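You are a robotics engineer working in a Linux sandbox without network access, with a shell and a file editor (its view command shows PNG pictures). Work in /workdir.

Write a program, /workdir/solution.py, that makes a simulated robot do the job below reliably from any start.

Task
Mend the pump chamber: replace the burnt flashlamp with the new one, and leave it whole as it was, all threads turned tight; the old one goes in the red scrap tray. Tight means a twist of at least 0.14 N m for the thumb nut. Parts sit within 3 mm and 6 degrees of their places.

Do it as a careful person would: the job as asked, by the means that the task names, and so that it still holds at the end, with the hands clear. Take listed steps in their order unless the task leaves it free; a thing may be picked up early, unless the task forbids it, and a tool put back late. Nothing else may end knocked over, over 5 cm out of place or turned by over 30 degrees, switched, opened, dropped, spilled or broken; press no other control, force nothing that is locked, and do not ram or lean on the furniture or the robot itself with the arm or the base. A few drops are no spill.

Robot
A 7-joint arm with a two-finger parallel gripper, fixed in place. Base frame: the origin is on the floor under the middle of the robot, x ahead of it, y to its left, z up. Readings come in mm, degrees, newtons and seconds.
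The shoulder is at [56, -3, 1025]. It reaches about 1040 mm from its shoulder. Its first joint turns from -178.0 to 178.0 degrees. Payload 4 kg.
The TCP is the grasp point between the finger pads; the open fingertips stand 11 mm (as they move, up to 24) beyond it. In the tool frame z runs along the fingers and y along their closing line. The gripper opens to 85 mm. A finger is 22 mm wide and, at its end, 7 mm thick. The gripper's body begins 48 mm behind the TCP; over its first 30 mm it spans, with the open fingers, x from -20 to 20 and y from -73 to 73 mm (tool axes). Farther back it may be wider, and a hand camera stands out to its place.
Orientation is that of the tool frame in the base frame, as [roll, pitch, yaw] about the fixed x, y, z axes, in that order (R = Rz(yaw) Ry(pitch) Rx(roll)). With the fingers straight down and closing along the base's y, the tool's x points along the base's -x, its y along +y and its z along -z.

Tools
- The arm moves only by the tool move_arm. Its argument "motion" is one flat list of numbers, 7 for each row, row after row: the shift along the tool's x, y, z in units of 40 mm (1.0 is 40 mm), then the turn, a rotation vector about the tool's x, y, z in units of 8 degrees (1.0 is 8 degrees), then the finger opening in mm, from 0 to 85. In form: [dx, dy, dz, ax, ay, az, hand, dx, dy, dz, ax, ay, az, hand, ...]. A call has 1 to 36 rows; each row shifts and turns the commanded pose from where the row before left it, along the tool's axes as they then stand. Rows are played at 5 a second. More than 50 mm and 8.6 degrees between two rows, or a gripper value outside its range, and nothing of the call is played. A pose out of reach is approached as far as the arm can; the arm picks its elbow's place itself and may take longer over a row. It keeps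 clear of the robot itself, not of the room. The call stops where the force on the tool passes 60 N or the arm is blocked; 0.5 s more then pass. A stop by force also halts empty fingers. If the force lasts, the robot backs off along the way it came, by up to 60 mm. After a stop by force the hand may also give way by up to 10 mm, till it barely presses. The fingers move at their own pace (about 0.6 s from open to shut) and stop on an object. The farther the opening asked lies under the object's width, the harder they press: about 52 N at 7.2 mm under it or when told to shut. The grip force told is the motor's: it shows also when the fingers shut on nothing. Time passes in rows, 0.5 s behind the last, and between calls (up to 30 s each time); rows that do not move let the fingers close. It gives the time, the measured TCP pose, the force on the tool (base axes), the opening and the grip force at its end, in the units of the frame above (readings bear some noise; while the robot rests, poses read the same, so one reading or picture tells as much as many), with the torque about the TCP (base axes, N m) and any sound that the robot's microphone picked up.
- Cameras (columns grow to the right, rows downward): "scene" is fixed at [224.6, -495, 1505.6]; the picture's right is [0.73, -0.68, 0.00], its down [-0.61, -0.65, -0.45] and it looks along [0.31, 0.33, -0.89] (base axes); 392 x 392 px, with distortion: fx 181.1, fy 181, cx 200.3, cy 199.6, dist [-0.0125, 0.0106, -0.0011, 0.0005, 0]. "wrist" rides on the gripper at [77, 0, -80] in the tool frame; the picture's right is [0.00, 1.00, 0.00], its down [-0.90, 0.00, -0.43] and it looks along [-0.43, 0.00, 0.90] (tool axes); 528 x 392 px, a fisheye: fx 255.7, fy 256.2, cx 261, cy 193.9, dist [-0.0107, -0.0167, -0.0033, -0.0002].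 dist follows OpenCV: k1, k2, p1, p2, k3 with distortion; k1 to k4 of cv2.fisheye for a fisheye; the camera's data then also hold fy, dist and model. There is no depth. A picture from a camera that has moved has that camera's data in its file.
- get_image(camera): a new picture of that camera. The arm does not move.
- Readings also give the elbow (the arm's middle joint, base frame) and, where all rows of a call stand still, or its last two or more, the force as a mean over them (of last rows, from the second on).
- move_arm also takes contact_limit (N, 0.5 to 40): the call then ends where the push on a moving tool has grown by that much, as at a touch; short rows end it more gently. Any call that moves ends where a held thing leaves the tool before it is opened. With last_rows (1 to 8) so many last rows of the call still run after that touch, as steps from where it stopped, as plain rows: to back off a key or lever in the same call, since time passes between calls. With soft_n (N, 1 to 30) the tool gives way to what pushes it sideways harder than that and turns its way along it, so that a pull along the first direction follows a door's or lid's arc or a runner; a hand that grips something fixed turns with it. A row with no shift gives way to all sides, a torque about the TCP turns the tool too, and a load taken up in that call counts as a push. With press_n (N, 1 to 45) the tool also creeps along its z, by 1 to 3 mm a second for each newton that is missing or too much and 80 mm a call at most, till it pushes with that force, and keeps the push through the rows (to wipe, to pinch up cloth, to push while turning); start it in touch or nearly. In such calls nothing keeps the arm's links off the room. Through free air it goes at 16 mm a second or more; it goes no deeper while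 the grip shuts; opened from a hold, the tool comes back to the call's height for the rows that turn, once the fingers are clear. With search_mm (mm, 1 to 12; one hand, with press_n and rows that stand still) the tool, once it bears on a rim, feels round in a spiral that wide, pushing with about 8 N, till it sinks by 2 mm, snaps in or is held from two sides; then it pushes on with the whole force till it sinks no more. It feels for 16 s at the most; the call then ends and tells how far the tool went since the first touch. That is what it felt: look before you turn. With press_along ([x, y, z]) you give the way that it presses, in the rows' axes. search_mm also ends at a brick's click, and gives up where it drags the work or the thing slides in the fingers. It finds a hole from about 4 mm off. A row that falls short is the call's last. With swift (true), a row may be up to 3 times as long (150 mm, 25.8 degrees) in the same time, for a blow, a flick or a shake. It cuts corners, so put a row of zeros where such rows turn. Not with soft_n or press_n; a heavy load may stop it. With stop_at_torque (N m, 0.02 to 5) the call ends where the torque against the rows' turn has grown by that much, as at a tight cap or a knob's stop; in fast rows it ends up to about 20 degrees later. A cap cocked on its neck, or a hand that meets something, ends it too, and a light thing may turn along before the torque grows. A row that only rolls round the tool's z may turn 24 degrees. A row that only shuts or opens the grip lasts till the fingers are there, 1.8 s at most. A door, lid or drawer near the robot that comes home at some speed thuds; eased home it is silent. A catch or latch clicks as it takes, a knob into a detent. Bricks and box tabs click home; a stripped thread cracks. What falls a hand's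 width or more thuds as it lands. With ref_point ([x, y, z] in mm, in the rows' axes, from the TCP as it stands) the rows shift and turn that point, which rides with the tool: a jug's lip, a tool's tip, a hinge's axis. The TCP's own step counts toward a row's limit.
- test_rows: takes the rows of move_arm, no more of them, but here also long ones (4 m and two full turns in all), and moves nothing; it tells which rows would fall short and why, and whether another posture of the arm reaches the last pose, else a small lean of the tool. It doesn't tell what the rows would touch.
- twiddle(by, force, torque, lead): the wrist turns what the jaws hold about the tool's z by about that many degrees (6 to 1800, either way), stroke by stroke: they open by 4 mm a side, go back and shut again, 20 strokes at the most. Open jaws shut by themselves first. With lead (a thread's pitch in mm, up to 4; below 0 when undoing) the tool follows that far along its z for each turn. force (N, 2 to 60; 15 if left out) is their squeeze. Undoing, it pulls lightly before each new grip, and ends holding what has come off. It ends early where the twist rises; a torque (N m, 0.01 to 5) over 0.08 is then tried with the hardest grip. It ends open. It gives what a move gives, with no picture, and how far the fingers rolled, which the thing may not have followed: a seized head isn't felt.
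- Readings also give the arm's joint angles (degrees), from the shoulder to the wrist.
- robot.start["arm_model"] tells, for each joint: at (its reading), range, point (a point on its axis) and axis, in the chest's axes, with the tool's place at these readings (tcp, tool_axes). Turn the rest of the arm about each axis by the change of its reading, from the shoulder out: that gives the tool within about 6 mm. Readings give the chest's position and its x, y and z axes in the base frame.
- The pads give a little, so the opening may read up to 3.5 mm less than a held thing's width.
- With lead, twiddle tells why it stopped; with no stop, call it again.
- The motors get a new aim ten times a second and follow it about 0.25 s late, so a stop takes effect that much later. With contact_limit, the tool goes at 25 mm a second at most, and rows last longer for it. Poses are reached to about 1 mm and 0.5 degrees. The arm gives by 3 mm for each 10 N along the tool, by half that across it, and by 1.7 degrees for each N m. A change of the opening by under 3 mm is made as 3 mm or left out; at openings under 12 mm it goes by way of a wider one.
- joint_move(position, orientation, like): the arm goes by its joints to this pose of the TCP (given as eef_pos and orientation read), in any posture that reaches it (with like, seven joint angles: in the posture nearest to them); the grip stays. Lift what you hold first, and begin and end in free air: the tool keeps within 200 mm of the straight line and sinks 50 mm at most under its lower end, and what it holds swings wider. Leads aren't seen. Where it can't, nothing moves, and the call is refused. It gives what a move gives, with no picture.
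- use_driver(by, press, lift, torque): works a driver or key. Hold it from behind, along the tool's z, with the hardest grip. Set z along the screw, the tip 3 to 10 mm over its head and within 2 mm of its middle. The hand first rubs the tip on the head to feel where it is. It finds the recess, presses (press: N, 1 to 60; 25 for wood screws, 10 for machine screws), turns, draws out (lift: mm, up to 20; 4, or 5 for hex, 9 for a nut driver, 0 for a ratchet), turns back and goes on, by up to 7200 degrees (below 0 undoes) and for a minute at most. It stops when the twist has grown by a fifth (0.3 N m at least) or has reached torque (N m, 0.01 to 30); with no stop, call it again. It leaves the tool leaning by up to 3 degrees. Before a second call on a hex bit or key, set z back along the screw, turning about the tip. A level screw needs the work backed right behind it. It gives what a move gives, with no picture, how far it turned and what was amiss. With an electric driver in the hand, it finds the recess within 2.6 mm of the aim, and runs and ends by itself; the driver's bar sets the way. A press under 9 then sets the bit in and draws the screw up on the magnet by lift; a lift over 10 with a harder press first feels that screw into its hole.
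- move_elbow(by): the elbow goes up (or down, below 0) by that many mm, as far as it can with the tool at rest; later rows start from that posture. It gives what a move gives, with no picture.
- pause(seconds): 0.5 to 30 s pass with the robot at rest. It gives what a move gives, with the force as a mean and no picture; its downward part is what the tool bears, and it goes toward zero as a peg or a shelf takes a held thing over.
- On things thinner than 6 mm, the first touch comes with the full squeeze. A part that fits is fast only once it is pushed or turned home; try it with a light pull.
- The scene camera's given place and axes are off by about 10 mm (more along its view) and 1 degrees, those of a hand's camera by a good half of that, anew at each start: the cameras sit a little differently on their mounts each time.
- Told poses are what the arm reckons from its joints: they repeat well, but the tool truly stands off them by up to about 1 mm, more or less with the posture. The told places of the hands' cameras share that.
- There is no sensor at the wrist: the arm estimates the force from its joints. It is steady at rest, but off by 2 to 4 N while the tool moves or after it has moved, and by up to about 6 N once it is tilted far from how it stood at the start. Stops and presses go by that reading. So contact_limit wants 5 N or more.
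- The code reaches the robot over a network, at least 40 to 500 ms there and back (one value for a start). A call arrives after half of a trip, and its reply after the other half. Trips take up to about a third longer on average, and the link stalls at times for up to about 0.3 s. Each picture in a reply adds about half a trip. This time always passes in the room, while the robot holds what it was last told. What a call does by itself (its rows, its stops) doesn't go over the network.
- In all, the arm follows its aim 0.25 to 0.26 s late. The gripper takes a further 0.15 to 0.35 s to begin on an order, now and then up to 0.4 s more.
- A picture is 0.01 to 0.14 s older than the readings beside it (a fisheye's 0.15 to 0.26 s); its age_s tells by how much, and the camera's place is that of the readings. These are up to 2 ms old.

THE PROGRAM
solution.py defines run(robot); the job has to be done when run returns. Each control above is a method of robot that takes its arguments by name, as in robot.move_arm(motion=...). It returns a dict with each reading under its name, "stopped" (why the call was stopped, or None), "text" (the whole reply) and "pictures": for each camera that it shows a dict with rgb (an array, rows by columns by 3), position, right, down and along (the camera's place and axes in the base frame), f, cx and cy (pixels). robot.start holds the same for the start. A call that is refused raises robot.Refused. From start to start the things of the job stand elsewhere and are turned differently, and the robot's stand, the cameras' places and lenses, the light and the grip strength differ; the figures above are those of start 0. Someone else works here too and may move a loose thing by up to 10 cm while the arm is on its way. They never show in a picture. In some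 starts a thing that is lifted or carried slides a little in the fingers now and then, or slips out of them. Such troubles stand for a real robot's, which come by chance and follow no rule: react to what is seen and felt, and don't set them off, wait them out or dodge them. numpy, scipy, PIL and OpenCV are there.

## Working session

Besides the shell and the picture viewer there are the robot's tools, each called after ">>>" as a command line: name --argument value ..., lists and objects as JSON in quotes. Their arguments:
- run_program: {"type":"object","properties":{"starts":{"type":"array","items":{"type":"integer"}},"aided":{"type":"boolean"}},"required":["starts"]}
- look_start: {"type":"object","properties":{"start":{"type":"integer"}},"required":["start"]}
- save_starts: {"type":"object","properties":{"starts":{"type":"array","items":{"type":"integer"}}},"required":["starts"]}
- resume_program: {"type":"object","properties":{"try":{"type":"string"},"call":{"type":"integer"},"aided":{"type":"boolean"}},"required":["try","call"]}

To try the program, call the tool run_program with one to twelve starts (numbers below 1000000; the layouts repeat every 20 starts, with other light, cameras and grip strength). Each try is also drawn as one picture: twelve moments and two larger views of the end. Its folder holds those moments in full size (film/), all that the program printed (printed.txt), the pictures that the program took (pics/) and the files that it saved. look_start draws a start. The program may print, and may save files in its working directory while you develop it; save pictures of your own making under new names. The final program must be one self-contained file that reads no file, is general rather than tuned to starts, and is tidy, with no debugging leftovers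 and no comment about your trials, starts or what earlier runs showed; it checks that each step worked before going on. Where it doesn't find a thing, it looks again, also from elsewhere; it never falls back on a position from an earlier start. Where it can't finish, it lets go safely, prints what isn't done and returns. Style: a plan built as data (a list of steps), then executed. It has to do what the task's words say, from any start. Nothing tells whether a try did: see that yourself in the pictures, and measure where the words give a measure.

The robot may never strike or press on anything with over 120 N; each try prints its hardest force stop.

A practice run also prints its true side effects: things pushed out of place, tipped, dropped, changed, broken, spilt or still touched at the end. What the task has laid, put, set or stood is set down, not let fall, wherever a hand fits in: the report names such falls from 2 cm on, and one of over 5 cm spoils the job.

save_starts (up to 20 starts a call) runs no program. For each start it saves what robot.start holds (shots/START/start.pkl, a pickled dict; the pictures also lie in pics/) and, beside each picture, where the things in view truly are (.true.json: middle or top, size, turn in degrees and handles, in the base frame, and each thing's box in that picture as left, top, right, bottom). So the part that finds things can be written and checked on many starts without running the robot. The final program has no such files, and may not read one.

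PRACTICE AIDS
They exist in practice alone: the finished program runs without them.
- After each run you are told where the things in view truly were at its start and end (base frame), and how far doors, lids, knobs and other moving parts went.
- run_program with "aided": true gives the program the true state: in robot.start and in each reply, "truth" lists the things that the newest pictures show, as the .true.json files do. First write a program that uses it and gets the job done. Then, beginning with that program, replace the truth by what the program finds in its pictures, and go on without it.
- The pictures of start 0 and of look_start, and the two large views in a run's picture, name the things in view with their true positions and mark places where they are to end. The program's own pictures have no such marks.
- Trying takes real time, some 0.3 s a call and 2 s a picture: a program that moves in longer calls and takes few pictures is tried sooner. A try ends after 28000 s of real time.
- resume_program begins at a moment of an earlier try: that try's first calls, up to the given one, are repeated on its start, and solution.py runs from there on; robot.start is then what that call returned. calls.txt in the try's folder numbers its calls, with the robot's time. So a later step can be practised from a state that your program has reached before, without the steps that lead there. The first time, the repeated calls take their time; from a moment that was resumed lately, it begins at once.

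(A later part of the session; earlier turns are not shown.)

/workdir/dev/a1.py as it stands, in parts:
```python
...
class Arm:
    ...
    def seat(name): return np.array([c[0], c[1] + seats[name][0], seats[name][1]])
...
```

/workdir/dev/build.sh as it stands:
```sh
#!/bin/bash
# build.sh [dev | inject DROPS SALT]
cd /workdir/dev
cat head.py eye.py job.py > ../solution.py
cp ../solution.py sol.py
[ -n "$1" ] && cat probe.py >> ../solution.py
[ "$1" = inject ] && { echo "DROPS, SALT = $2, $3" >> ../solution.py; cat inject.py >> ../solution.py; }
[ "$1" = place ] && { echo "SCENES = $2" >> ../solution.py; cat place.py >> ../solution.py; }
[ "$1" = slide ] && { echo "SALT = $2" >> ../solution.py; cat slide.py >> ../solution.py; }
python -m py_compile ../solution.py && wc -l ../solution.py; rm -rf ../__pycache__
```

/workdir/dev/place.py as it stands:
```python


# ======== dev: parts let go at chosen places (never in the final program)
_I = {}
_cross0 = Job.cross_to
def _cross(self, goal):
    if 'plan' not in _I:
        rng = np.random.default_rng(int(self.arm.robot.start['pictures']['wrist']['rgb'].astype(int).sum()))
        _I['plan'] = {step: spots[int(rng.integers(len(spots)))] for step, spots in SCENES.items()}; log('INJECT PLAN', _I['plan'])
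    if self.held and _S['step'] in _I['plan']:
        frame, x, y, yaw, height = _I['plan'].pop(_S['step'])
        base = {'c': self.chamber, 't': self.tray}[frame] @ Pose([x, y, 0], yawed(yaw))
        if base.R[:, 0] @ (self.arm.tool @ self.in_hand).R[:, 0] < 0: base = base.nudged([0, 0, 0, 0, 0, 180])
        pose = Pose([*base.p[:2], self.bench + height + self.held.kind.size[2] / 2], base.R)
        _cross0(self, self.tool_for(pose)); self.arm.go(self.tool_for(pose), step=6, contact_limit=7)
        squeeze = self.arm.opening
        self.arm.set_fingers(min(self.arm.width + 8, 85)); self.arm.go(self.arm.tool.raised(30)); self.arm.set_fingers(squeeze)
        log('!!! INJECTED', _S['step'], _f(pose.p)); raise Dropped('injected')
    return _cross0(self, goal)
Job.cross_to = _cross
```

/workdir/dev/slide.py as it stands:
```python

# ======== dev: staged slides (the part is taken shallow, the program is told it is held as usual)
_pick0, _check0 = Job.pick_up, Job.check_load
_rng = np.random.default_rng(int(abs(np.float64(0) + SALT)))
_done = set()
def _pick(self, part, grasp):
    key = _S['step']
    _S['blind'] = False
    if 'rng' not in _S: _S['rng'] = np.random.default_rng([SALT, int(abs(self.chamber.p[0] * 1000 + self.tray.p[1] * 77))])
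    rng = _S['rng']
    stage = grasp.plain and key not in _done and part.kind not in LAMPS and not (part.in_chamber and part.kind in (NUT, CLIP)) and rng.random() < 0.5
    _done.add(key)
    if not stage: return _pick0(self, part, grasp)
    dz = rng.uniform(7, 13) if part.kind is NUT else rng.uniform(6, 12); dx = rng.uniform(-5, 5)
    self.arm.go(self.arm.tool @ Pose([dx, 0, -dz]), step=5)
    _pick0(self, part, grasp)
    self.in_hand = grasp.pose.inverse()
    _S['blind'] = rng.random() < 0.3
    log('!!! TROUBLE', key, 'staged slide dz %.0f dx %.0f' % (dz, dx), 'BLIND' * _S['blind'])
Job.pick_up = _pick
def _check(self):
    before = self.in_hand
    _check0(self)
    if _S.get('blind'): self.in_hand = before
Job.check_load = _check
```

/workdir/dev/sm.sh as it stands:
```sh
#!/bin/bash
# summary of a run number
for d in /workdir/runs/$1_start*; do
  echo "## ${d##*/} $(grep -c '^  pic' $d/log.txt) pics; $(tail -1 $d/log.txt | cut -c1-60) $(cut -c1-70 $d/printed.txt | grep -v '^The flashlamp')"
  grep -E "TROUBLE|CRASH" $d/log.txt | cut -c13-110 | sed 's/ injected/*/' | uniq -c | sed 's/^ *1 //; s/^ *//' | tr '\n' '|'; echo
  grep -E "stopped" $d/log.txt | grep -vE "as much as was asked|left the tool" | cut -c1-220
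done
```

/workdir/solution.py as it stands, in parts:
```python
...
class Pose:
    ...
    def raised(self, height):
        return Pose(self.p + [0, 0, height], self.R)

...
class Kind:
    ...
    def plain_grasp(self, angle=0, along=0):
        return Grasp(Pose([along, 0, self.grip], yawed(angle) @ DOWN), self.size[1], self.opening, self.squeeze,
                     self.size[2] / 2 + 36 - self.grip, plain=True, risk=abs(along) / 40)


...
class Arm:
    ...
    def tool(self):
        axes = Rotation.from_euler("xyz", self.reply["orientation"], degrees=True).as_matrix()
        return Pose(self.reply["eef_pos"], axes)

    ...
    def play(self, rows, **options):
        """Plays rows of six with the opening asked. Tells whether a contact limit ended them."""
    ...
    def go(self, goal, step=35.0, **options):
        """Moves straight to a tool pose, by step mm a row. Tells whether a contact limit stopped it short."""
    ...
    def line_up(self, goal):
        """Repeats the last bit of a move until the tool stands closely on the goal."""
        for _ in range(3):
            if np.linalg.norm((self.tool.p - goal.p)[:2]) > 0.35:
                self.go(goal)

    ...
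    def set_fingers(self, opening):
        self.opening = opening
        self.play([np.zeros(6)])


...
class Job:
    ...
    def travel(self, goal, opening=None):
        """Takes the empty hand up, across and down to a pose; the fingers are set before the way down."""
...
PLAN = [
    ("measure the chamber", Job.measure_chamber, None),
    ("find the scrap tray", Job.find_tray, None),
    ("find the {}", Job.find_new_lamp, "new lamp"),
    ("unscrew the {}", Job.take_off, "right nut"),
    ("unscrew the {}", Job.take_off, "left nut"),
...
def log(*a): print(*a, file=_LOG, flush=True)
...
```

>>> run_program --starts '[452,453,454,455,456,457,458,459,460,461,462,463]' --aided true

```text
start 452: the program ran to its end; ended at 1319 s after 396 calls; force stops 0; side effects: none; picture: runs/033_start452/film.png
truly, at the start (base frame, mm): new flashlamp middle [533.0, -176.0, 926.0], turned -84.0 degrees; chamber cover middle [660.0, 90.0, 950.0], turned -90.0 degrees; thumb nut middle [660.0, 189.0, 984.0], turned -90.0 degrees; red scrap tray top [671.0, -185.0, 904.0], turned -91.0 degrees
truly, at the end (base frame, mm): chamber cover middle [661.0, 90.0, 950.0], turned -90.0 degrees; thumb nut middle [660.0, 189.0, 984.0], turned 83.0 degrees; thumb nut middle [660.0, -9.0, 984.0], turned 67.0 degrees; burnt flashlamp middle [672.0, -185.0, 910.0], turned -91.0 degrees; red scrap tray top [671.0, -185.0, 904.0], turned -91.0 degrees; lamp rest middle [533.0, -176.0, 914.0], turned -84.0 degrees; laser safety glasses middle [822.0, 70.0, 925.0], turned -80.0 degrees; long steel post middle [770.0, -90.0, 952.0], turned -90.0 degrees; scrap tray middle [671.0, -185.0, 911.0], turned -91.0 degrees
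truly, parts that move: laser power knob turns from 0 (shut) to 270 (open) degrees: 135 at the start, 135 to 135 on the way, 135 at the end; laser switch turns from 0 (shut) to 90 (open) degrees: 0 at the start, 0 to 0 on the way, 0 at the end; filter wheel turns from 0 (shut) to 270 (open) degrees: 0 at the start, 0 to 0 on the way, 0 at the end; post holder thumbscrew turns from 0 (shut) to 360 (open) degrees: 0 at the start, 0 to 0 on the way, 0 at the end
The flashlamp is replaced, the chamber is whole and the burnt lamp lies in the scrap tray.

start 453: the program ran to its end; ended at 1380 s after 385 calls; force stops 0; side effects: none; picture: runs/033_start453/film.png
truly, at the start (base frame, mm): new flashlamp middle [419.0, -366.0, 926.0], turned -95.0 degrees; chamber cover middle [560.0, -110.0, 950.0], turned -90.0 degrees; thumb nut middle [560.0, -11.0, 984.0], turned -90.0 degrees; thumb nut middle [560.0, -209.0, 984.0], turned -90.0 degrees; red scrap tray top [588.0, -405.0, 904.0], turned -91.0 degrees; laser safety glasses middle [722.0, -130.0, 925.0], turned -80.0 degrees
truly, at the end (base frame, mm): chamber cover middle [560.0, -110.0, 950.0], turned -90.0 degrees; thumb nut middle [560.0, -11.0, 984.0], turned 75.0 degrees; thumb nut middle [560.0, -209.0, 984.0], turned 70.0 degrees; burnt flashlamp middle [589.0, -405.0, 910.0], turned -90.0 degrees; red scrap tray top [588.0, -405.0, 904.0], turned -91.0 degrees; lamp rest middle [419.0, -366.0, 914.0], turned -95.0 degrees; laser safety glasses middle [722.0, -130.0, 925.0], turned -80.0 degrees; long steel post middle [670.0, -290.0, 952.0], turned -90.0 degrees
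truly, parts that move: laser power knob turns from 0 (shut) to 270 (open) degrees: 135 at the start, 135 to 135 on the way, 135 at the end; laser switch turns from 0 (shut) to 90 (open) degrees: 0 at the start, 0 to 0 on the way, 0 at the end; filter wheel turns from 0 (shut) to 270 (open) degrees: 0 at the start, 0 to 0 on the way, 0 at the end; post holder thumbscrew turns from 0 (shut) to 360 (open) degrees: 0 at the start, 0 to 0 on the way, 0 at the end
The flashlamp is replaced, the chamber is whole and the burnt lamp lies in the scrap tray.

start 454: the program ran to its end; ended at 1349 s after 388 calls; force stops 0; side effects: none; picture: runs/033_start454/film.png
truly, at the start (base frame, mm): new flashlamp middle [388.0, -261.0, 926.0], turned -93.0 degrees; chamber cover middle [510.0, 40.0, 950.0], turned -90.0 degrees; thumb nut middle [510.0, 139.0, 984.0], turned -90.0 degrees; thumb nut middle [510.0, -59.0, 984.0], turned -90.0 degrees; red scrap tray top [516.0, -276.0, 904.0], turned -71.0 degrees; lamp rest middle [388.0, -261.0, 914.0], turned -93.0 degrees; scrap tray middle [516.0, -276.0, 911.0], turned -71.0 degrees; long steel post middle [620.0, -140.0, 952.0], turned -90.0 degrees; short steel post middle [690.0, -180.0, 940.0], turned -90.0 degrees; laser safety glasses middle [672.0, 20.0, 925.0], turned -80.0 degrees; grey glass filter middle [700.0, -271.0, 931.0], turned -90.0 degrees; red glass filter middle [700.0, -306.0, 931.0], turned -90.0 degrees; filter rack middle [700.0, -300.0, 913.0], turned -90.0 degrees; blue glass filter middle [700.0, -341.0, 931.0], turned -90.0 degrees
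truly, at the end (base frame, mm): chamber cover middle [509.0, 40.0, 950.0], turned -90.0 degrees; thumb nut middle [510.0, 139.0, 984.0], turned 78.0 degrees; thumb nut middle [510.0, -59.0, 984.0], turned 70.0 degrees; burnt flashlamp middle [516.0, -274.0, 910.0], turned -71.0 degrees; red scrap tray top [516.0, -276.0, 904.0], turned -71.0 degrees; lamp rest middle [387.0, -261.0, 914.0], turned -93.0 degrees; laser safety glasses middle [672.0, 20.0, 925.0], turned -80.0 degrees; long steel post middle [620.0, -140.0, 952.0], turned -90.0 degrees; scrap tray middle [516.0, -276.0, 911.0], turned -71.0 degrees
truly, parts that move: laser power knob turns from 0 (shut) to 270 (open) degrees: 135 at the start, 135 to 135 on the way, 135 at the end; laser switch turns from 0 (shut) to 90 (open) degrees: 0 at the start, 0 to 0 on the way, 0 at the end; post holder thumbscrew turns from 0 (shut) to 360 (open) degrees: 0 at the start, 0 to 0 on the way, 0 at the end; filter wheel turns from 0 (shut) to 270 (open) degrees: 0 at the start, 0 to 0 on the way, 0 at the end
The flashlamp is replaced, the chamber is whole and the burnt lamp lies in the scrap tray.

start 455: the program ran to its end; ended at 1357 s after 405 calls; force stops 0; side effects: none; picture: runs/033_start455/film.png
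truly, at the start (base frame, mm): new flashlamp middle [320.0, -201.0, 926.0], turned -86.0 degrees; chamber cover middle [460.0, 90.0, 950.0], turned -90.0 degrees; thumb nut middle [460.0, 189.0, 984.0], turned -90.0 degrees; thumb nut middle [460.0, -9.0, 984.0], turned -90.0 degrees; red scrap tray top [483.0, -202.0, 904.0], turned 81.0 degrees; lamp rest middle [320.0, -201.0, 914.0], turned -86.0 degrees; long steel post middle [570.0, -90.0, 952.0], turned -90.0 degrees; scrap tray middle [483.0, -202.0, 911.0], turned 81.0 degrees; laser safety glasses middle [622.0, 70.0, 925.0], turned -80.0 degrees; short steel post middle [640.0, -130.0, 940.0], turned -90.0 degrees; grey glass filter middle [650.0, -221.0, 931.0], turned -90.0 degrees; red glass filter middle [650.0, -256.0, 931.0], turned -90.0 degrees; filter rack middle [650.0, -250.0, 913.0], turned -90.0 degrees; blue glass filter middle [650.0, -291.0, 931.0], turned -90.0 degrees
truly, at the end (base frame, mm): chamber cover middle [461.0, 90.0, 950.0], turned -90.0 degrees; thumb nut middle [460.0, 189.0, 984.0], turned 79.0 degrees; thumb nut middle [460.0, -9.0, 984.0], turned 67.0 degrees; burnt flashlamp middle [484.0, -201.0, 910.0], turned -99.0 degrees; red scrap tray top [483.0, -202.0, 904.0], turned 81.0 degrees; laser safety glasses middle [622.0, 70.0, 925.0], turned -80.0 degrees; lamp rest middle [320.0, -200.0, 914.0], turned -86.0 degrees; long steel post middle [570.0, -90.0, 952.0], turned -90.0 degrees; scrap tray middle [483.0, -202.0, 911.0], turned 81.0 degrees
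truly, parts that move: laser power knob turns from 0 (shut) to 270 (open) degrees: 135 at the start, 135 to 135 on the way, 135 at the end; laser switch turns from 0 (shut) to 90 (open) degrees: 0 at the start, 0 to 0 on the way, 0 at the end; post holder thumbscrew turns from 0 (shut) to 360 (open) degrees: 0 at the start, 0 to 0 on the way, 0 at the end
The flashlamp is replaced, the chamber is whole and the burnt lamp lies in the scrap tray.

start 456: the program ran to its end; ended at 1332 s after 381 calls; force stops 0; side effects: none; picture: runs/033_start456/film.png
truly, at the start (base frame, mm): new flashlamp middle [398.0, -240.0, 926.0], turned -87.0 degrees; chamber cover middle [510.0, 40.0, 950.0], turned -90.0 degrees; thumb nut middle [510.0, 139.0, 984.0], turned -90.0 degrees; thumb nut middle [510.0, -59.0, 984.0], turned -90.0 degrees; red scrap tray top [536.0, -236.0, 904.0], turned -101.0 degrees; lamp rest middle [398.0, -240.0, 914.0], turned -87.0 degrees; long steel post middle [620.0, -140.0, 952.0], turned -90.0 degrees; laser safety glasses middle [672.0, 20.0, 925.0], turned -80.0 degrees; scrap tray middle [536.0, -236.0, 911.0], turned -101.0 degrees; short steel post middle [690.0, -180.0, 940.0], turned -90.0 degrees
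truly, at the end (base frame, mm): chamber cover middle [510.0, 39.0, 950.0], turned -90.0 degrees; thumb nut middle [510.0, 139.0, 984.0], turned 87.0 degrees; thumb nut middle [510.0, -59.0, 984.0], turned 71.0 degrees; burnt flashlamp middle [537.0, -235.0, 910.0], turned -101.0 degrees; red scrap tray top [536.0, -236.0, 904.0], turned -101.0 degrees; lamp rest middle [398.0, -240.0, 914.0], turned -87.0 degrees; laser safety glasses middle [672.0, 20.0, 925.0], turned -80.0 degrees; long steel post middle [620.0, -140.0, 952.0], turned -90.0 degrees; scrap tray middle [536.0, -236.0, 911.0], turned -101.0 degrees
truly, parts that move: laser power knob turns from 0 (shut) to 270 (open) degrees: 135 at the start, 135 to 135 on the way, 135 at the end; laser switch turns from 0 (shut) to 90 (open) degrees: 0 at the start, 0 to 0 on the way, 0 at the end; post holder thumbscrew turns from 0 (shut) to 360 (open) degrees: 0 at the start, 0 to 0 on the way, 0 at the end
The flashlamp is replaced, the chamber is whole and the burnt lamp lies in the scrap tray.

start 457: the program ran to its end; ended at 1358 s after 394 calls; force stops 0; side effects: none; picture: runs/033_start457/film.png
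truly, at the start (base frame, mm): new flashlamp middle [520.0, -269.0, 926.0], turned -90.0 degrees; chamber cover middle [660.0, -10.0, 950.0], turned -90.0 degrees; thumb nut middle [660.0, 89.0, 984.0], turned -90.0 degrees; thumb nut middle [660.0, -109.0, 984.0], turned -90.0 degrees; red scrap tray top [642.0, -286.0, 904.0], turned -109.0 degrees
truly, at the end (base frame, mm): chamber cover middle [660.0, -10.0, 950.0], turned -90.0 degrees; thumb nut middle [660.0, 89.0, 984.0], turned 78.0 degrees; thumb nut middle [660.0, -109.0, 984.0], turned 67.0 degrees; burnt flashlamp middle [642.0, -286.0, 910.0], turned -109.0 degrees; red scrap tray top [642.0, -286.0, 904.0], turned -109.0 degrees; lamp rest middle [520.0, -269.0, 914.0], turned -90.0 degrees; laser safety glasses middle [822.0, -30.0, 925.0], turned -80.0 degrees; scrap tray middle [642.0, -286.0, 911.0], turned -109.0 degrees; long steel post middle [770.0, -190.0, 952.0], turned -90.0 degrees
truly, parts that move: laser power knob turns from 0 (shut) to 270 (open) degrees: 135 at the start, 135 to 135 on the way, 135 at the end; laser switch turns from 0 (shut) to 90 (open) degrees: 0 at the start, 0 to 0 on the way, 0 at the end; filter wheel turns from 0 (shut) to 270 (open) degrees: 0 at the start, 0 to 0 on the way, 0 at the end; post holder thumbscrew turns from 0 (shut) to 360 (open) degrees: 0 at the start, 0 to 0 on the way, 0 at the end
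The flashlamp is replaced, the chamber is whole and the burnt lamp lies in the scrap tray.

start 458: the program ran to its end; ended at 1718 s after 502 calls; force stops 0; side effects: none; picture: runs/033_start458/film.png
truly, at the start (base frame, mm): new flashlamp middle [484.0, -381.0, 926.0], turned -67.0 degrees; chamber cover middle [610.0, -60.0, 950.0], turned -90.0 degrees; thumb nut middle [610.0, 39.0, 984.0], turned -90.0 degrees; thumb nut middle [610.0, -159.0, 984.0], turned -90.0 degrees; red scrap tray top [643.0, -335.0, 904.0], turned -93.0 degrees
truly, at the end (base frame, mm): chamber cover middle [609.0, -60.0, 950.0], turned -90.0 degrees; thumb nut middle [610.0, 39.0, 984.0], turned 63.0 degrees; thumb nut middle [610.0, -159.0, 984.0], turned 71.0 degrees; burnt flashlamp middle [646.0, -334.0, 910.0], turned -93.0 degrees; red scrap tray top [644.0, -335.0, 904.0], turned -93.0 degrees; laser safety glasses middle [772.0, -80.0, 925.0], turned -80.0 degrees; lamp rest middle [484.0, -381.0, 914.0], turned -67.0 degrees; long steel post middle [720.0, -240.0, 952.0], turned -90.0 degrees; scrap tray middle [644.0, -335.0, 911.0], turned -93.0 degrees
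truly, parts that move: laser power knob turns from 0 (shut) to 270 (open) degrees: 135 at the start, 135 to 135 on the way, 135 at the end; laser switch turns from 0 (shut) to 90 (open) degrees: 0 at the start, 0 to 0 on the way, 0 at the end; filter wheel turns from 0 (shut) to 270 (open) degrees: 0 at the start, 0 to 0 on the way, 0 at the end; post holder thumbscrew turns from 0 (shut) to 360 (open) degrees: 0 at the start, 0 to 0 on the way, 0 at the end
The flashlamp is replaced, the chamber is whole and the burnt lamp lies in the scrap tray.

start 459: the program ran to its end; ended at 1365 s after 385 calls; force stops 0; side effects: none; picture: runs/033_start459/film.png
truly, at the start (base frame, mm): new flashlamp middle [423.0, -255.0, 926.0], turned -101.0 degrees; chamber cover middle [560.0, 40.0, 950.0], turned -90.0 degrees; thumb nut middle [560.0, 139.0, 984.0], turned -90.0 degrees; thumb nut middle [560.0, -59.0, 984.0], turned -90.0 degrees; red scrap tray top [568.0, -242.0, 904.0], turned -82.0 degrees; lamp rest middle [423.0, -255.0, 914.0], turned -101.0 degrees; scrap tray middle [568.0, -242.0, 911.0], turned -82.0 degrees; long steel post middle [670.0, -140.0, 952.0], turned -90.0 degrees; laser safety glasses middle [722.0, 20.0, 925.0], turned -80.0 degrees
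truly, at the end (base frame, mm): chamber cover middle [560.0, 40.0, 950.0], turned -90.0 degrees; thumb nut middle [560.0, 139.0, 984.0], turned 74.0 degrees; thumb nut middle [560.0, -59.0, 984.0], turned 70.0 degrees; burnt flashlamp middle [568.0, -241.0, 910.0], turned -82.0 degrees; red scrap tray top [568.0, -242.0, 904.0], turned -82.0 degrees; lamp rest middle [423.0, -255.0, 914.0], turned -101.0 degrees; laser safety glasses middle [722.0, 20.0, 925.0], turned -80.0 degrees; long steel post middle [670.0, -140.0, 952.0], turned -90.0 degrees; scrap tray middle [568.0, -242.0, 911.0], turned -82.0 degrees
truly, parts that move: laser power knob turns from 0 (shut) to 270 (open) degrees: 135 at the start, 135 to 135 on the way, 135 at the end; laser switch turns from 0 (shut) to 90 (open) degrees: 0 at the start, 0 to 0 on the way, 0 at the end; post holder thumbscrew turns from 0 (shut) to 360 (open) degrees: 0 at the start, 0 to 0 on the way, 0 at the end
The flashlamp is replaced, the chamber is whole and the burnt lamp lies in the scrap tray.

start 460: the program ran to its end; ended at 1703 s after 483 calls; force stops 0; side effects: none; picture: runs/033_start460/film.png
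truly, at the start (base frame, mm): new flashlamp middle [416.0, -298.0, 926.0], turned -89.0 degrees; chamber cover middle [560.0, -10.0, 950.0], turned -90.0 degrees; thumb nut middle [560.0, 89.0, 984.0], turned -90.0 degrees; thumb nut middle [560.0, -109.0, 984.0], turned -90.0 degrees; red scrap tray top [541.0, -300.0, 904.0], turned -69.0 degrees; laser safety glasses middle [722.0, -30.0, 925.0], turned -80.0 degrees; lamp rest middle [416.0, -298.0, 914.0], turned -89.0 degrees; long steel post middle [670.0, -190.0, 952.0], turned -90.0 degrees
truly, at the end (base frame, mm): chamber cover middle [560.0, -10.0, 950.0], turned -90.0 degrees; thumb nut middle [560.0, 89.0, 984.0], turned 88.0 degrees; thumb nut middle [560.0, -109.0, 984.0], turned 76.0 degrees; burnt flashlamp middle [541.0, -298.0, 910.0], turned -69.0 degrees; red scrap tray top [541.0, -300.0, 904.0], turned -69.0 degrees; lamp rest middle [416.0, -298.0, 914.0], turned -89.0 degrees; laser safety glasses middle [722.0, -30.0, 925.0], turned -80.0 degrees; long steel post middle [670.0, -190.0, 952.0], turned -90.0 degrees; scrap tray middle [541.0, -300.0, 911.0], turned -69.0 degrees
truly, parts that move: laser power knob turns from 0 (shut) to 270 (open) degrees: 135 at the start, 135 to 135 on the way, 135 at the end; laser switch turns from 0 (shut) to 90 (open) degrees: 0 at the start, 0 to 0 on the way, 0 at the end; post holder thumbscrew turns from 0 (shut) to 360 (open) degrees: 0 at the start, 0 to 0 on the way, 0 at the end
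The flashlamp is replaced, the chamber is whole and the burnt lamp lies in the scrap tray.

start 461: the program ran to its end; ended at 1306 s after 384 calls; force stops 0; side effects: none; picture: runs/033_start461/film.png
truly, at the start (base frame, mm): new flashlamp middle [469.0, -379.0, 926.0], turned -104.0 degrees; chamber cover middle [610.0, -60.0, 950.0], turned -90.0 degrees; thumb nut middle [610.0, 39.0, 984.0], turned -90.0 degrees; thumb nut middle [610.0, -159.0, 984.0], turned -90.0 degrees; red scrap tray top [608.0, -372.0, 904.0], turned -76.0 degrees; laser safety glasses middle [772.0, -80.0, 925.0], turned -80.0 degrees; lamp rest middle [469.0, -379.0, 914.0], turned -104.0 degrees
truly, at the end (base frame, mm): chamber cover middle [610.0, -60.0, 950.0], turned -90.0 degrees; thumb nut middle [610.0, 39.0, 984.0], turned 92.0 degrees; thumb nut middle [610.0, -159.0, 984.0], turned 59.0 degrees; burnt flashlamp middle [608.0, -372.0, 910.0], turned -75.0 degrees; red scrap tray top [608.0, -372.0, 904.0], turned -76.0 degrees; laser safety glasses middle [772.0, -80.0, 925.0], turned -80.0 degrees; lamp rest middle [469.0, -379.0, 914.0], turned -104.0 degrees; long steel post middle [720.0, -240.0, 952.0], turned -90.0 degrees
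truly, parts that move: laser power knob turns from 0 (shut) to 270 (open) degrees: 135 at the start, 135 to 135 on the way, 135 at the end; laser switch turns from 0 (shut) to 90 (open) degrees: 0 at the start, 0 to 0 on the way, 0 at the end; post holder thumbscrew turns from 0 (shut) to 360 (open) degrees: 0 at the start, 0 to 0 on the way, 0 at the end
The flashlamp is replaced, the chamber is whole and the burnt lamp lies in the scrap tray.

start 462: the program ran to its end; ended at 1385 s after 377 calls; force stops 0; side effects: none; picture: runs/033_start462/film.png
truly, at the start (base frame, mm): new flashlamp middle [603.0, -370.0, 926.0], turned -115.0 degrees; chamber cover middle [610.0, -110.0, 950.0], turned -90.0 degrees; thumb nut middle [610.0, -11.0, 984.0], turned -90.0 degrees; thumb nut middle [610.0, -209.0, 984.0], turned -90.0 degrees; red scrap tray top [502.0, -106.0, 905.0], turned 73.0 degrees; scrap tray middle [502.0, -106.0, 912.0], turned 73.0 degrees; lamp rest middle [603.0, -370.0, 914.0], turned -115.0 degrees
truly, at the end (base frame, mm): chamber cover middle [610.0, -110.0, 950.0], turned -90.0 degrees; thumb nut middle [610.0, -11.0, 984.0], turned 77.0 degrees; thumb nut middle [610.0, -209.0, 984.0], turned 56.0 degrees; burnt flashlamp middle [503.0, -106.0, 911.0], turned -107.0 degrees; red scrap tray top [502.0, -106.0, 905.0], turned 73.0 degrees; scrap tray middle [502.0, -106.0, 912.0], turned 73.0 degrees; laser safety glasses middle [772.0, -130.0, 925.0], turned -80.0 degrees; lamp rest middle [603.0, -370.0, 914.0], turned -115.0 degrees; long steel post middle [720.0, -290.0, 952.0], turned -90.0 degrees
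truly, parts that move: laser power knob turns from 0 (shut) to 270 (open) degrees: 135 at the start, 135 to 135 on the way, 135 at the end; laser switch turns from 0 (shut) to 90 (open) degrees: 0 at the start, 0 to 0 on the way, 0 at the end; post holder thumbscrew turns from 0 (shut) to 360 (open) degrees: 0 at the start, 0 to 0 on the way, 0 at the end
The flashlamp is replaced, the chamber is whole and the burnt lamp lies in the scrap tray.

start 463: the program ran to its end; ended at 1398 s after 389 calls; force stops 0; side effects: none; picture: runs/033_start463/film.png
truly, at the start (base frame, mm): new flashlamp middle [341.0, -405.0, 926.0], turned -87.0 degrees; chamber cover middle [510.0, -110.0, 950.0], turned -90.0 degrees; thumb nut middle [510.0, -11.0, 984.0], turned -90.0 degrees; thumb nut middle [510.0, -209.0, 984.0], turned -90.0 degrees; red scrap tray top [501.0, -427.0, 904.0], turned -114.0 degrees; laser safety glasses middle [672.0, -130.0, 925.0], turned -80.0 degrees
truly, at the end (base frame, mm): chamber cover middle [511.0, -111.0, 950.0], turned -90.0 degrees; thumb nut middle [510.0, -11.0, 984.0], turned 77.0 degrees; thumb nut middle [510.0, -209.0, 984.0], turned 71.0 degrees; burnt flashlamp middle [503.0, -428.0, 910.0], turned -114.0 degrees; red scrap tray top [501.0, -427.0, 904.0], turned -114.0 degrees; laser safety glasses middle [672.0, -130.0, 925.0], turned -80.0 degrees; lamp rest middle [341.0, -405.0, 914.0], turned -87.0 degrees; long steel post middle [620.0, -290.0, 952.0], turned -90.0 degrees
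truly, parts that move: laser power knob turns from 0 (shut) to 270 (open) degrees: 135 at the start, 135 to 135 on the way, 135 at the end; laser switch turns from 0 (shut) to 90 (open) degrees: 0 at the start, 0 to 0 on the way, 0 at the end; filter wheel turns from 0 (shut) to 270 (open) degrees: 0 at the start, 0 to 0 on the way, 0 at the end; post holder thumbscrew turns from 0 (shut) to 360 (open) degrees: 0 at the start, 0 to 0 on the way, 0 at the end
The flashlamp is replaced, the chamber is whole and the burnt lamp lies in the scrap tray.
```

```bash
cd /workdir && dev/sm.sh 033 | grep -v '^$' | grep -vE '^## .* 12[0-9] pics' | cut -c1-200; python dev/ver.py 033 | sed 's/hlamp.*cover [0-9./]* //' | tr '\n' ';'; echo; python dev/ver2.py 033; awk '/STEP put_on-leftnut/{f=1} /STEP put_on-rightnut/{f=0} f' runs/033_start461/log.txt | grep -E "truth \('thumb|turn_nut" | cut -c1-230 | tail -7
```

```text
## 033_start455 133 pics; END 
## 033_start458 161 pics; END 
take_off-hood it slipped out of the fingers|put_on-leftnut the left nut does not go into its seat|
## 033_start460 152 pics; END 
put_on-hood it slipped out of the fingers|
452 nut 0.0 d-7 nut 0.0 d-21;453 nut 0.0 d-15 nut 0.0 d-20;454 nut 0.0 d-12 nut 0.0 d-20;455 nut 0.0 d-12 nut 0.0 d-23;456 nut 0.0 d-14 nut 0.0 d-20;457 nut 0.0 d-11 nut 0.0 d-22;458 nut 0.0 d-13 nut 0.0 d-20;459 nut 0.0 d-9 nut 0.0 d-20;460 nut 0.0 d-12 nut 0.0 d-20;461 nut 0.0 d-12 nut 0.0 d-21;462 nut 0.0 d-11 nut 0.0 d-25;463 nut 0.0 d-9 nut 0.0 d-18;
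{('new flashlamp', 0): (1.0, 0), ('contact clip', 1): (0.0, 1.0), ('contact clip', -1): (0.0, 0), ('reflector hood', 0): (1.4, 0), ('chamber cover', 0): (1.4, 0), ('thumb nut', 1): (0.0, 0), ('thumb nut', -1): (0.0, 0)}
        truth ('thumb nut', (514.0, -232.0, 911.0), 104.0, 0)
        truth ('thumb nut', (611.0, 39.0, 1021.0), 104.0, 0)
    put_on.screw_down.turn_nut 915.0 [609.5 38.3 1005.6] [177.1 1.5 -170.5] F [1 -1 -1] w 32.0 0.0  ['fingers rolled: 800.0', 'strokes: 5']
    put_on.screw_down.turn_nut 974.9 [609.5 38.4 1003.5] [175.8 1.7 -171.0] F [1 0 -2] w 32.5 0.0  ['fingers rolled: 720.0', 'strokes: 5']
    put_on.screw_down.turn_nut 1044.4 [610.3 38.1 1001.7] [-178.6 2.3 -44.1] F [1 -0 -1] w 32.0 0.0 the twist at the wrist rose to the torque asked for ['fingers rolled: 631.0', 'strokes: 6']
    put_on.screw_down.turn_nut 1055.9 [610.4 38.4 1001.8] [-179.8 2.3 -44.9] F [0 0 -1] w 32.0 0.0 the twist at the wrist rose to the torque asked for ['fingers rolled: 2.0', 'strokes: 2']
        truth ('thumb nut', (610.0, 39.0, 984.0), 92.0, 0)
```

```bash
cd /workdir && awk '/STEP put_on-leftnut/{f=1} /STEP put_on-rightnut/{f=0} f' runs/033_start458/log.txt | grep -E "check_load|TROUBLE|TOUCH" | grep -v '  pic' | cut -c1-130 | head -9; cat > dev/twist.py <<'E'

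# ======== dev: measures the twist that each nut stands after the job
def measure_twist(job, part):
    arm = job.arm; aim = part.seat @ part.kind.plain_grasp().pose
    job.travel(aim.raised(40), 36); arm.go(aim, step=5); arm.line_up(aim)
    arm.play([np.zeros(6)] * 5); zero = arm.reply['torque'][2]
    arm.set_fingers(0); out = []
    for k in range(13):
        arm.play([np.array([0, 0, 0, 0, 0, 1.0 / 8 * (k > 0)])] + [np.zeros(6)] * 4)
        truth = arm.robot.get_image(camera='wrist')['truth']
        yaw = [t['yaw'] for t in truth if t['name'] == 'thumb nut' and np.linalg.norm(np.array(t['centre']) - part.seat.p) < 9]
        out.append('%.2f@%s' % (arm.reply['torque'][2] - zero, '%.0f' % yaw[0] if yaw else '?'))
    log('TWIST', part.name, ' '.join(out))
    arm.set_fingers(36); arm.go(arm.tool.raised(40), step=10)
PLAN[-1:-1] = [('measure', measure_twist, 'left nut'), ('measure', measure_twist, 'right nut')]
E
dev/build.sh dev; cat dev/twist.py >> solution.py
```

```text
  fit insert.check_load.seen.fit share 0.03 step [-0.2 0.0 -2.1 0.0 -0.2 0.0] at [610.3 38.6 1019.8] yaw 90.3 
  fit check_load.<genexpr>.seen.fit share 0.84 step [0.5 0.4 -5.4 0.0 2.6 0.0] at [609.9 39.4 1010.5] yaw 90.3 
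  fit check_load.<genexpr>.seen.fit share 0.83 step [1.0 0.4 0.1 -0.0 2.5 -0.0] at [609.9 39.8 1010.0] yaw 90.3 
  fit check_load.<genexpr>.seen.fit share 0.76 step [1.4 0.4 5.5 -0.0 2.4 0.0] at [609.8 40.3 1009.4] yaw 90.3 
!!! TROUBLE put_on-leftnut the left nut does not go into its seat
  fit set_down.check_load.seen.fit share 0.70 step [0.5 -0.0 -0.2 -0.0 0.5 0.0] at [558.4 -272.9 932.9] yaw 90.0 
  TOUCH put_on-leftnut h -1.4 off aim [-0.5 -0.0] off seat -
  fit insert.check_load.seen.fit share 0.49 step [0.4 0.1 -0.7 -0.0 1.5 -0.0] at [610.7 37.9 1022.5] yaw 89.9 
  TOUCH put_on-leftnut h 0.5 off aim [-0.2 0.2] off seat [-0.2 0.2]
1785 ../solution.py
```

>>> run_program --starts '[452,417,459]' --aided true

```text
start 452: the program ran to its end; ended at 1372 s after 451 calls; force stops 0; side effects: none; picture: runs/034_start452/film.png
truly, at the start (base frame, mm): new flashlamp middle [533.0, -176.0, 926.0], turned -84.0 degrees; chamber cover middle [660.0, 90.0, 950.0], turned -90.0 degrees; thumb nut middle [660.0, 189.0, 984.0], turned -90.0 degrees; red scrap tray top [671.0, -185.0, 904.0], turned -91.0 degrees
truly, at the end (base frame, mm): chamber cover middle [661.0, 90.0, 950.0], turned -90.0 degrees; thumb nut middle [660.0, 189.0, 984.0], turned 76.0 degrees; thumb nut middle [660.0, -9.0, 984.0], turned 68.0 degrees; burnt flashlamp middle [672.0, -183.0, 910.0], turned -91.0 degrees; red scrap tray top [671.0, -185.0, 904.0], turned -91.0 degrees; lamp rest middle [534.0, -176.0, 914.0], turned -84.0 degrees; laser safety glasses middle [822.0, 70.0, 925.0], turned -80.0 degrees; long steel post middle [770.0, -90.0, 952.0], turned -90.0 degrees; scrap tray middle [671.0, -185.0, 911.0], turned -91.0 degrees
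truly, parts that move: laser power knob turns from 0 (shut) to 270 (open) degrees: 135 at the start, 135 to 135 on the way, 135 at the end; laser switch turns from 0 (shut) to 90 (open) degrees: 0 at the start, 0 to 0 on the way, 0 at the end; filter wheel turns from 0 (shut) to 270 (open) degrees: 0 at the start, 0 to 0 on the way, 0 at the end; post holder thumbscrew turns from 0 (shut) to 360 (open) degrees: 0 at the start, 0 to 0 on the way, 0 at the end
The flashlamp is replaced, the chamber is whole and the burnt lamp lies in the scrap tray.

start 417: the program ran to its end; ended at 1451 s after 447 calls; force stops 0; side effects: none; picture: runs/034_start417/film.png
truly, at the start (base frame, mm): new flashlamp middle [520.0, -269.0, 926.0], turned -90.0 degrees; chamber cover middle [660.0, -10.0, 950.0], turned -90.0 degrees; thumb nut middle [660.0, 89.0, 984.0], turned -90.0 degrees; thumb nut middle [660.0, -109.0, 984.0], turned -90.0 degrees; red scrap tray top [642.0, -286.0, 904.0], turned -109.0 degrees; lamp rest middle [520.0, -269.0, 914.0], turned -90.0 degrees
truly, at the end (base frame, mm): chamber cover middle [660.0, -11.0, 950.0], turned -90.0 degrees; thumb nut middle [660.0, 89.0, 984.0], turned 76.0 degrees; thumb nut middle [660.0, -109.0, 984.0], turned 67.0 degrees; burnt flashlamp middle [643.0, -285.0, 910.0], turned -109.0 degrees; red scrap tray top [642.0, -286.0, 904.0], turned -109.0 degrees; lamp rest middle [520.0, -269.0, 914.0], turned -90.0 degrees; laser safety glasses middle [822.0, -30.0, 925.0], turned -80.0 degrees; scrap tray middle [642.0, -286.0, 911.0], turned -109.0 degrees; long steel post middle [770.0, -190.0, 952.0], turned -90.0 degrees
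truly, parts that move: laser power knob turns from 0 (shut) to 270 (open) degrees: 135 at the start, 135 to 135 on the way, 135 at the end; laser switch turns from 0 (shut) to 90 (open) degrees: 0 at the start, 0 to 0 on the way, 0 at the end; post holder thumbscrew turns from 0 (shut) to 360 (open) degrees: 0 at the start, 0 to 0 on the way, 0 at the end
The flashlamp is replaced, the chamber is whole and the burnt lamp lies in the scrap tray.

start 459: the program ran to its end; ended at 1298 s after 406 calls; force stops 0; side effects: none; picture: runs/034_start459/film.png
truly, at the start (base frame, mm): new flashlamp middle [423.0, -255.0, 926.0], turned -101.0 degrees; chamber cover middle [560.0, 40.0, 950.0], turned -90.0 degrees; thumb nut middle [560.0, 139.0, 984.0], turned -90.0 degrees; thumb nut middle [560.0, -59.0, 984.0], turned -90.0 degrees; red scrap tray top [568.0, -242.0, 904.0], turned -82.0 degrees; lamp rest middle [423.0, -255.0, 914.0], turned -101.0 degrees; scrap tray middle [568.0, -242.0, 911.0], turned -82.0 degrees; long steel post middle [670.0, -140.0, 952.0], turned -90.0 degrees; laser safety glasses middle [722.0, 20.0, 925.0], turned -80.0 degrees
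truly, at the end (base frame, mm): new flashlamp middle [423.0, -255.0, 926.0], turned -101.0 degrees; reflector hood middle [478.0, 34.0, 921.0], turned -87.0 degrees; chamber cover middle [404.0, 41.0, 925.0], turned -90.0 degrees; contact clip middle [475.0, 92.0, 910.0], turned 36.0 degrees; thumb nut middle [434.0, -123.0, 910.0], turned 90.0 degrees; contact clip middle [560.0, -25.0, 954.0], turned -90.0 degrees; thumb nut middle [487.0, -123.0, 910.0], turned 101.0 degrees; burnt flashlamp middle [560.0, 40.0, 950.0], turned -90.0 degrees; red scrap tray top [568.0, -242.0, 904.0], turned -82.0 degrees; lamp rest middle [423.0, -255.0, 914.0], turned -101.0 degrees; laser safety glasses middle [722.0, 20.0, 925.0], turned -80.0 degrees; long steel post middle [670.0, -140.0, 952.0], turned -90.0 degrees; scrap tray middle [568.0, -242.0, 911.0], turned -82.0 degrees
truly, parts that move: laser power knob turns from 0 (shut) to 270 (open) degrees: 135 at the start, 135 to 135 on the way, 135 at the end; laser switch turns from 0 (shut) to 90 (open) degrees: 0 at the start, 0 to 0 on the way, 0 at the end; post holder thumbscrew turns from 0 (shut) to 360 (open) degrees: 0 at the start, 0 to 0 on the way, 0 at the end
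Stopped, as the left clip is nowhere to be seen. Not done: pull off the left clip; pull off the right clip; lay the burnt lamp in the scrap tray; lay the new lamp in the chamber; snap on the right clip; snap on the left clip; put on the hood; put on the cover; screw the left nut tight; screw the right nut tight; see that the burnt lamp is still in the tray; measure; measure; take the hand away
```

```bash
cd /workdir; grep -h TWIST runs/034_*/log.txt; dev/sm.sh 034 | tail -3 | cut -c1-400; awk '/STEP take_off-leftclip/{f=1} f' runs/034_start459/log.txt | grep -vE "weigh|take_stock" | cut -c1-150 | sed -n 12,75p
```

```text
TWIST left nut 0.01@83 0.10@82 0.05@81 0.04@80 0.01@79 0.06@78 0.04@78 0.06@77 0.04@77 0.16@77 0.06@76 0.01@76 0.12@76
TWIST right nut -0.08@69 0.00@69 -0.04@69 0.00@69 -0.02@69 0.08@69 -0.05@69 -0.01@69 0.04@68 0.08@68 0.10@68 0.14@67 0.04@67
TWIST left nut -0.02@83 -0.07@82 -0.02@81 0.02@80 0.09@80 0.05@79 -0.07@78 0.22@78 0.11@77 0.14@77 0.18@77 0.15@76 0.14@76
TWIST right nut 0.03@70 0.10@70 0.05@70 0.12@70 0.16@70 0.07@70 0.28@70 0.11@70 0.14@69 0.13@69 0.28@69 0.26@68 0.19@68

## 034_start459 179 pics; END Stopped, as the left clip is nowhere to be seen. Not done: pull off th
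take_off-leftclip it slipped out of the fingers|5 take_off-leftclip the left clip is nowhere to be seen|
  pic 049_take_off-leftclip_fetch-reach_for-approach-confirm
  fit reach_for.approach.confirm.fit share 0.95 step [0.5 0.2 -0.0 0.0 0.0 -0.3] at [559.9 105.9 953.3] yaw 89.9 
    fetch.reach_for.pick_up.set_fingers 586.6 [560.1 105.6 974.4] [179.7 0.2 -89.6] F [1 -2 1] w 32.0 36.4  
  pic 050_take_off-leftclip_take_off-fetch-reach_for-pick_up
  fit fetch.reach_for.pick_up.fit share 0.95 step [-0.4 0.2 0.1 -0.0 -0.0 0.0] at [559.8 105.5 953.3] yaw 90.4 
    fetch.reach_for.pick_up.go 588.6 [560.5 105.3 1004.5] [179.7 0.2 -89.6] F [-1 0 -1] w 32.0 36.8  ['heard: pop']
    take_off.set_aside.set_down.cross_to 590.7 [475.3 113.1 990.2] [179.9 0.2 -90.0] F [1 -2 0] w 20.5 0.0 stopped in row 8: the held thing left the t
!!! TROUBLE take_off-leftclip it slipped out of the fingers
    views_round.look_from.travel.cross_to 591.9 [474.9 113.0 1037.0] [179.9 0.2 -90.0] F [1 1 1] w 20.5 0.1  
    views_round.look_from.travel.cross_to 593.5 [458.1 82.8 1049.5] [-180.0 0.0 -119.8] F [1 -2 2] w 20.5 0.1  
    views_round.look_from.travel.set_fingers 595.3 [458.2 82.9 1049.4] [-180.0 0.0 -119.7] F [0 -2 2] w 85.1 0.0  
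  pic 051_take_off-leftclip_search-find_loose-views_round-look_from
        truth ('reflector hood', (478.0, 34.0, 921.0), -87.0, 0)
        truth ('contact clip', (475.0, 91.0, 910.0), 35.0, 90)
    views_round.look_from.travel.cross_to 598.8 [505.3 96.2 1049.4] [180.0 -0.1 -29.6] F [1 -1 0] w 85.1 0.2  
  pic 052_take_off-leftclip_search-find_loose-views_round-look_from
    views_round.look_from.travel.cross_to 602.2 [492.6 142.9 1049.0] [180.0 0.0 59.8] F [-1 -0 0] w 85.1 0.0  
  pic 053_take_off-leftclip_search-find_loose-views_round-look_from
    views_round.look_from.travel.cross_to 605.6 [444.2 130.3 1048.9] [179.8 -0.1 150.2] F [-1 -1 1] w 85.1 0.0  
  pic 054_take_off-leftclip_search-find_loose-views_round-look_from
    fetch.reach_for.travel.cross_to 622.7 [476.1 90.5 1036.3] [-179.9 0.4 35.8] F [-1 -0 -0] w 85.1 0.1  
    fetch.reach_for.travel.set_fingers 623.9 [476.0 90.5 1036.3] [-179.9 0.3 35.9] F [-1 -1 -0] w 48.3 0.0  
    fetch.reach_for.travel.go 625.0 [475.9 90.4 1013.8] [179.7 0.1 35.9] F [-1 -2 0] w 48.3 0.1  
  pic 055_take_off-leftclip_take_off-fetch-reach_for
  pic 056_take_off-leftclip_reach_for-approach-there-confirm
  fit approach.there.confirm.fit share 0.62 step [0.0 0.3 0.3 -1.3 0.0 0.0] at [475.4 90.8 909.5] yaw -118.8 
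    fetch.reach_for.approach.go 627.8 [476.1 92.0 978.6] [-180.0 -0.3 34.9] F [-1 2 0] w 48.3 0.1  
  pic 057_take_off-leftclip_reach_for-approach-there-confirm
  fit approach.there.confirm.fit share 0.57 step [-0.0 0.0 0.2 0.2 -0.0 -0.0] at [475.2 90.7 909.5] yaw -118.8 
    fetch.reach_for.approach.go 629.9 [475.6 91.0 962.0] [179.9 -0.1 34.9] F [-3 -0 2] w 48.3 0.1 stopped in row 6: the force on the tool changed by a
  pic 058_take_off-leftclip_fetch-reach_for-approach-confirm
        truth ('contact clip', (475.0, 92.0, 910.0), 36.0, 90)
  fit reach_for.approach.confirm.fit share 0.58 step [0.0 0.2 -0.5 0.7 -0.0 -0.0] at [475.5 91.2 909.5] yaw -118.8 
    fetch.reach_for.approach.go 631.9 [475.2 90.6 1007.4] [-180.0 -0.2 34.9] F [3 -0 -0] w 48.3 0.1  
    views_round.look_from.travel.cross_to 633.0 [474.9 90.6 1037.0] [-180.0 -0.2 34.9] F [2 1 1] w 48.3 0.1  
    views_round.look_from.travel.cross_to 637.8 [457.4 61.3 1035.8] [179.9 0.0 -122.9] F [1 0 2] w 48.3 0.1  
    views_round.look_from.travel.set_fingers 639.0 [457.4 61.3 1035.9] [179.9 0.0 -122.9] F [1 0 2] w 85.1 0.0  
  pic 059_take_off-leftclip_search-find_loose-views_round-look_from
    views_round.look_from.travel.cross_to 642.4 [504.8 72.8 1036.3] [179.6 0.2 -32.4] F [0 -1 -1] w 85.1 0.0  
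  pic 060_take_off-leftclip_search-find_loose-views_round-look_from
    views_round.look_from.travel.cross_to 645.8 [494.5 120.6 1036.8] [179.8 -0.2 57.3] F [0 1 3] w 85.1 0.1  
  pic 061_take_off-leftclip_search-find_loose-views_round-look_from
    views_round.look_from.travel.cross_to 649.2 [445.5 110.0 1036.9] [179.8 0.2 147.5] F [1 0 2] w 85.1 0.0  
  pic 062_take_off-leftclip_search-find_loose-views_round-look_from
    views_round.look_from.travel.cross_to 658.6 [536.6 -41.8 1065.2] [179.8 -0.1 -137.3] F [1 -1 0] w 85.1 0.2  
    views_round.look_from.travel.cross_to 659.5 [536.4 -41.4 1064.9] [179.8 -0.2 -137.1] F [1 -1 -0] w 85.1 0.1  
  pic 063_take_off-leftclip_search-find_loose-views_round-look_from
    views_round.look_from.travel.cross_to 662.9 [586.2 -43.2 1064.9] [-179.9 0.3 -47.1] F [-2 1 1] w 85.1 0.0  
  pic 064_take_off-leftclip_search-find_loose-views_round-look_from
    views_round.look_from.travel.cross_to 666.3 [586.8 6.7 1065.6] [179.7 -0.1 43.2] F [-1 0 0] w 85.1 0.0  
  pic 065_take_off-leftclip_search-find_loose-views_round-look_from
    views_round.look_from.travel.cross_to 669.7 [537.4 7.7 1064.8] [-179.8 -0.3 132.9] F [0 1 1] w 85.1 0.0  
  pic 066_take_off-leftclip_search-find_loose-views_round-look_from
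    views_round.look_from.travel.cross_to 685.1 [490.1 -42.4 1085.4] [-179.4 -0.1 -137.4] F [-0 -1 1] w 85.1 0.0  
  pic 067_take_off-leftclip_search-find_loose-views_round-look_from
    views_round.look_from.travel.cross_to 688.5 [539.8 -44.2 1085.3] [180.0 0.1 -47.4] F [-0 -2 1] w 85.1 0.1  
  pic 068_take_off-leftclip_search-find_loose-views_round-look_from
    views_round.look_from.travel.cross_to 691.9 [541.3 5.4 1085.4] [179.9 0.0 42.7] F [0 0 -0] w 85.1 0.0  
  pic 069_take_off-leftclip_search-find_loose-views_round-look_from
    views_round.look_from.travel.cross_to 695.3 [491.5 6.6 1085.9] [179.8 -0.1 132.6] F [-0 0 1] w 85.1 0.1  
  pic 070_take_off-leftclip_search-find_loose-views_round-look_from
    view_from_above.look_from.travel.cross_to 703.3 [423.0 184.1 1151.2] [-179.7 -24.7 26.9] F [-1 -0 1] w 85.1 0.0  
  pic 071_take_off-leftclip_find_loose-survey-view_from_above-look_from
    view_from_above.look_from.travel.cross_to 706.5 [415.2 -24.8 1150.1] [-179.7 -25.0 -4.5] F [1 -1 -0] w 85.1 0.0  
```

```bash
cd /workdir
grep -n "STEP measure_twist" runs/034_start452/log.txt; awk '/STEP measure_twist-left/{f=1} f' runs/034_start452/log.txt | head -6 | cut -c1-130; head -3 runs/034_start452/calls.txt | cut -c1-150; grep -nE " 12(7[5-9]|8[0-9]|9[0-9])\.[0-9]" runs/034_start452/calls.txt | cut -c1-100 | head -14
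```

```text
617:=== STEP measure_twist-leftnut
639:=== STEP measure_twist-rightnut
=== STEP measure_twist-leftnut
    measure_twist.travel.cross_to 1299.1 [658.4 189.8 1042.8] [179.9 -0.4 -89.8] F [0 0 -0] w 85.2 0.0  
    measure_twist.travel.set_fingers 1300.5 [658.4 189.6 1042.9] [179.9 -0.3 -89.8] F [0 1 -1] w 35.6 0.0  
    measure_twist.go 1303.1 [659.2 189.5 999.9] [-179.8 -0.1 -89.8] F [1 1 0] w 35.6 0.1  
    measure_twist 1304.6 [659.2 189.5 1000.0] [-179.8 -0.1 -89.8] F [1 1 0] w 35.6 0.0  
    measure_twist.set_fingers 1305.8 [659.7 189.5 1000.1] [-179.8 -0.2 -89.8] F [2 1 1] w 21.6 44.7  
1 7.7 s joint_move
2 7.8 s get_image
3 11.6 s joint_move
365:365 1275.5 s twiddle
366:366 1276.7 s move_arm
367:367 1278.3 s move_arm
368:368 1279.9 s move_arm
369:369 1279.9 s get_image
370:370 1281.0 s move_arm
371:371 1284.8 s move_arm
372:372 1286.4 s move_arm
373:373 1286.4 s get_image
374:374 1289.3 s move_arm
375:375 1289.3 s get_image
376:376 1291.1 s move_arm
377:377 1292.1 s move_arm
378:378 1292.1 s get_image
```

```bash
cd /workdir && grep -E " 130[3-5]\.[0-9]" runs/034_start452/calls.txt; cat > solution.py <<'E'
import numpy as np
def run(robot):
    out = open('log.txt', 'w')
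    def row(dx=0, dz=0, az=0, hand=0, n=3):
        return robot.move_arm(motion=[dx / 40, 0, dz / 40, 0, 0, az / 8, hand] + [0, 0, 0, 0, 0, 0, hand] * n)
    def read(tag):
        rs = [robot.pause(seconds=0.5) for _ in range(10)]
        t = [r['torque'][2] for r in rs]; p = np.array(rs[-1]['eef_pos'])
        truth = robot.get_image(camera='wrist')['truth']
        y = [x['yaw'] for x in truth if x['name'] == 'thumb nut' and np.linalg.norm((np.array(x['centre']) - p)[:2]) < 9]
        print(tag, 'hand %.1f' % (rs[-1]['orientation'][2] + 180), 'nut', y, 'T %.3f sd %.3f' % (np.mean(t), np.std(t)), file=out, flush=True)
        return np.mean(t)
    for side in ('left', 'right'):
        read(side + ' open'); row(hand=0, n=6); read('shut')
        for k in range(8): row(az=-5); read('undo')
        for k in range(22):
            row(az=4)
            if abs(read('do')) > 0.6: break
        row(hand=36, n=6); read('open')
        if side == 'left':
            yaw = robot.pause(seconds=0.5)['orientation'][2]
            row(dz=-45, hand=36)
            for k in range(8): row(az=(yaw + 90) / 8, hand=36, n=0)
            for k in range(6): row(dx=33, hand=36, n=0)
            print(row(dz=44, hand=36)['eef_pos'], file=out)
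E
```

```text
383 1303.1 s move_arm
384 1304.6 s move_arm
385 1305.8 s move_arm
```

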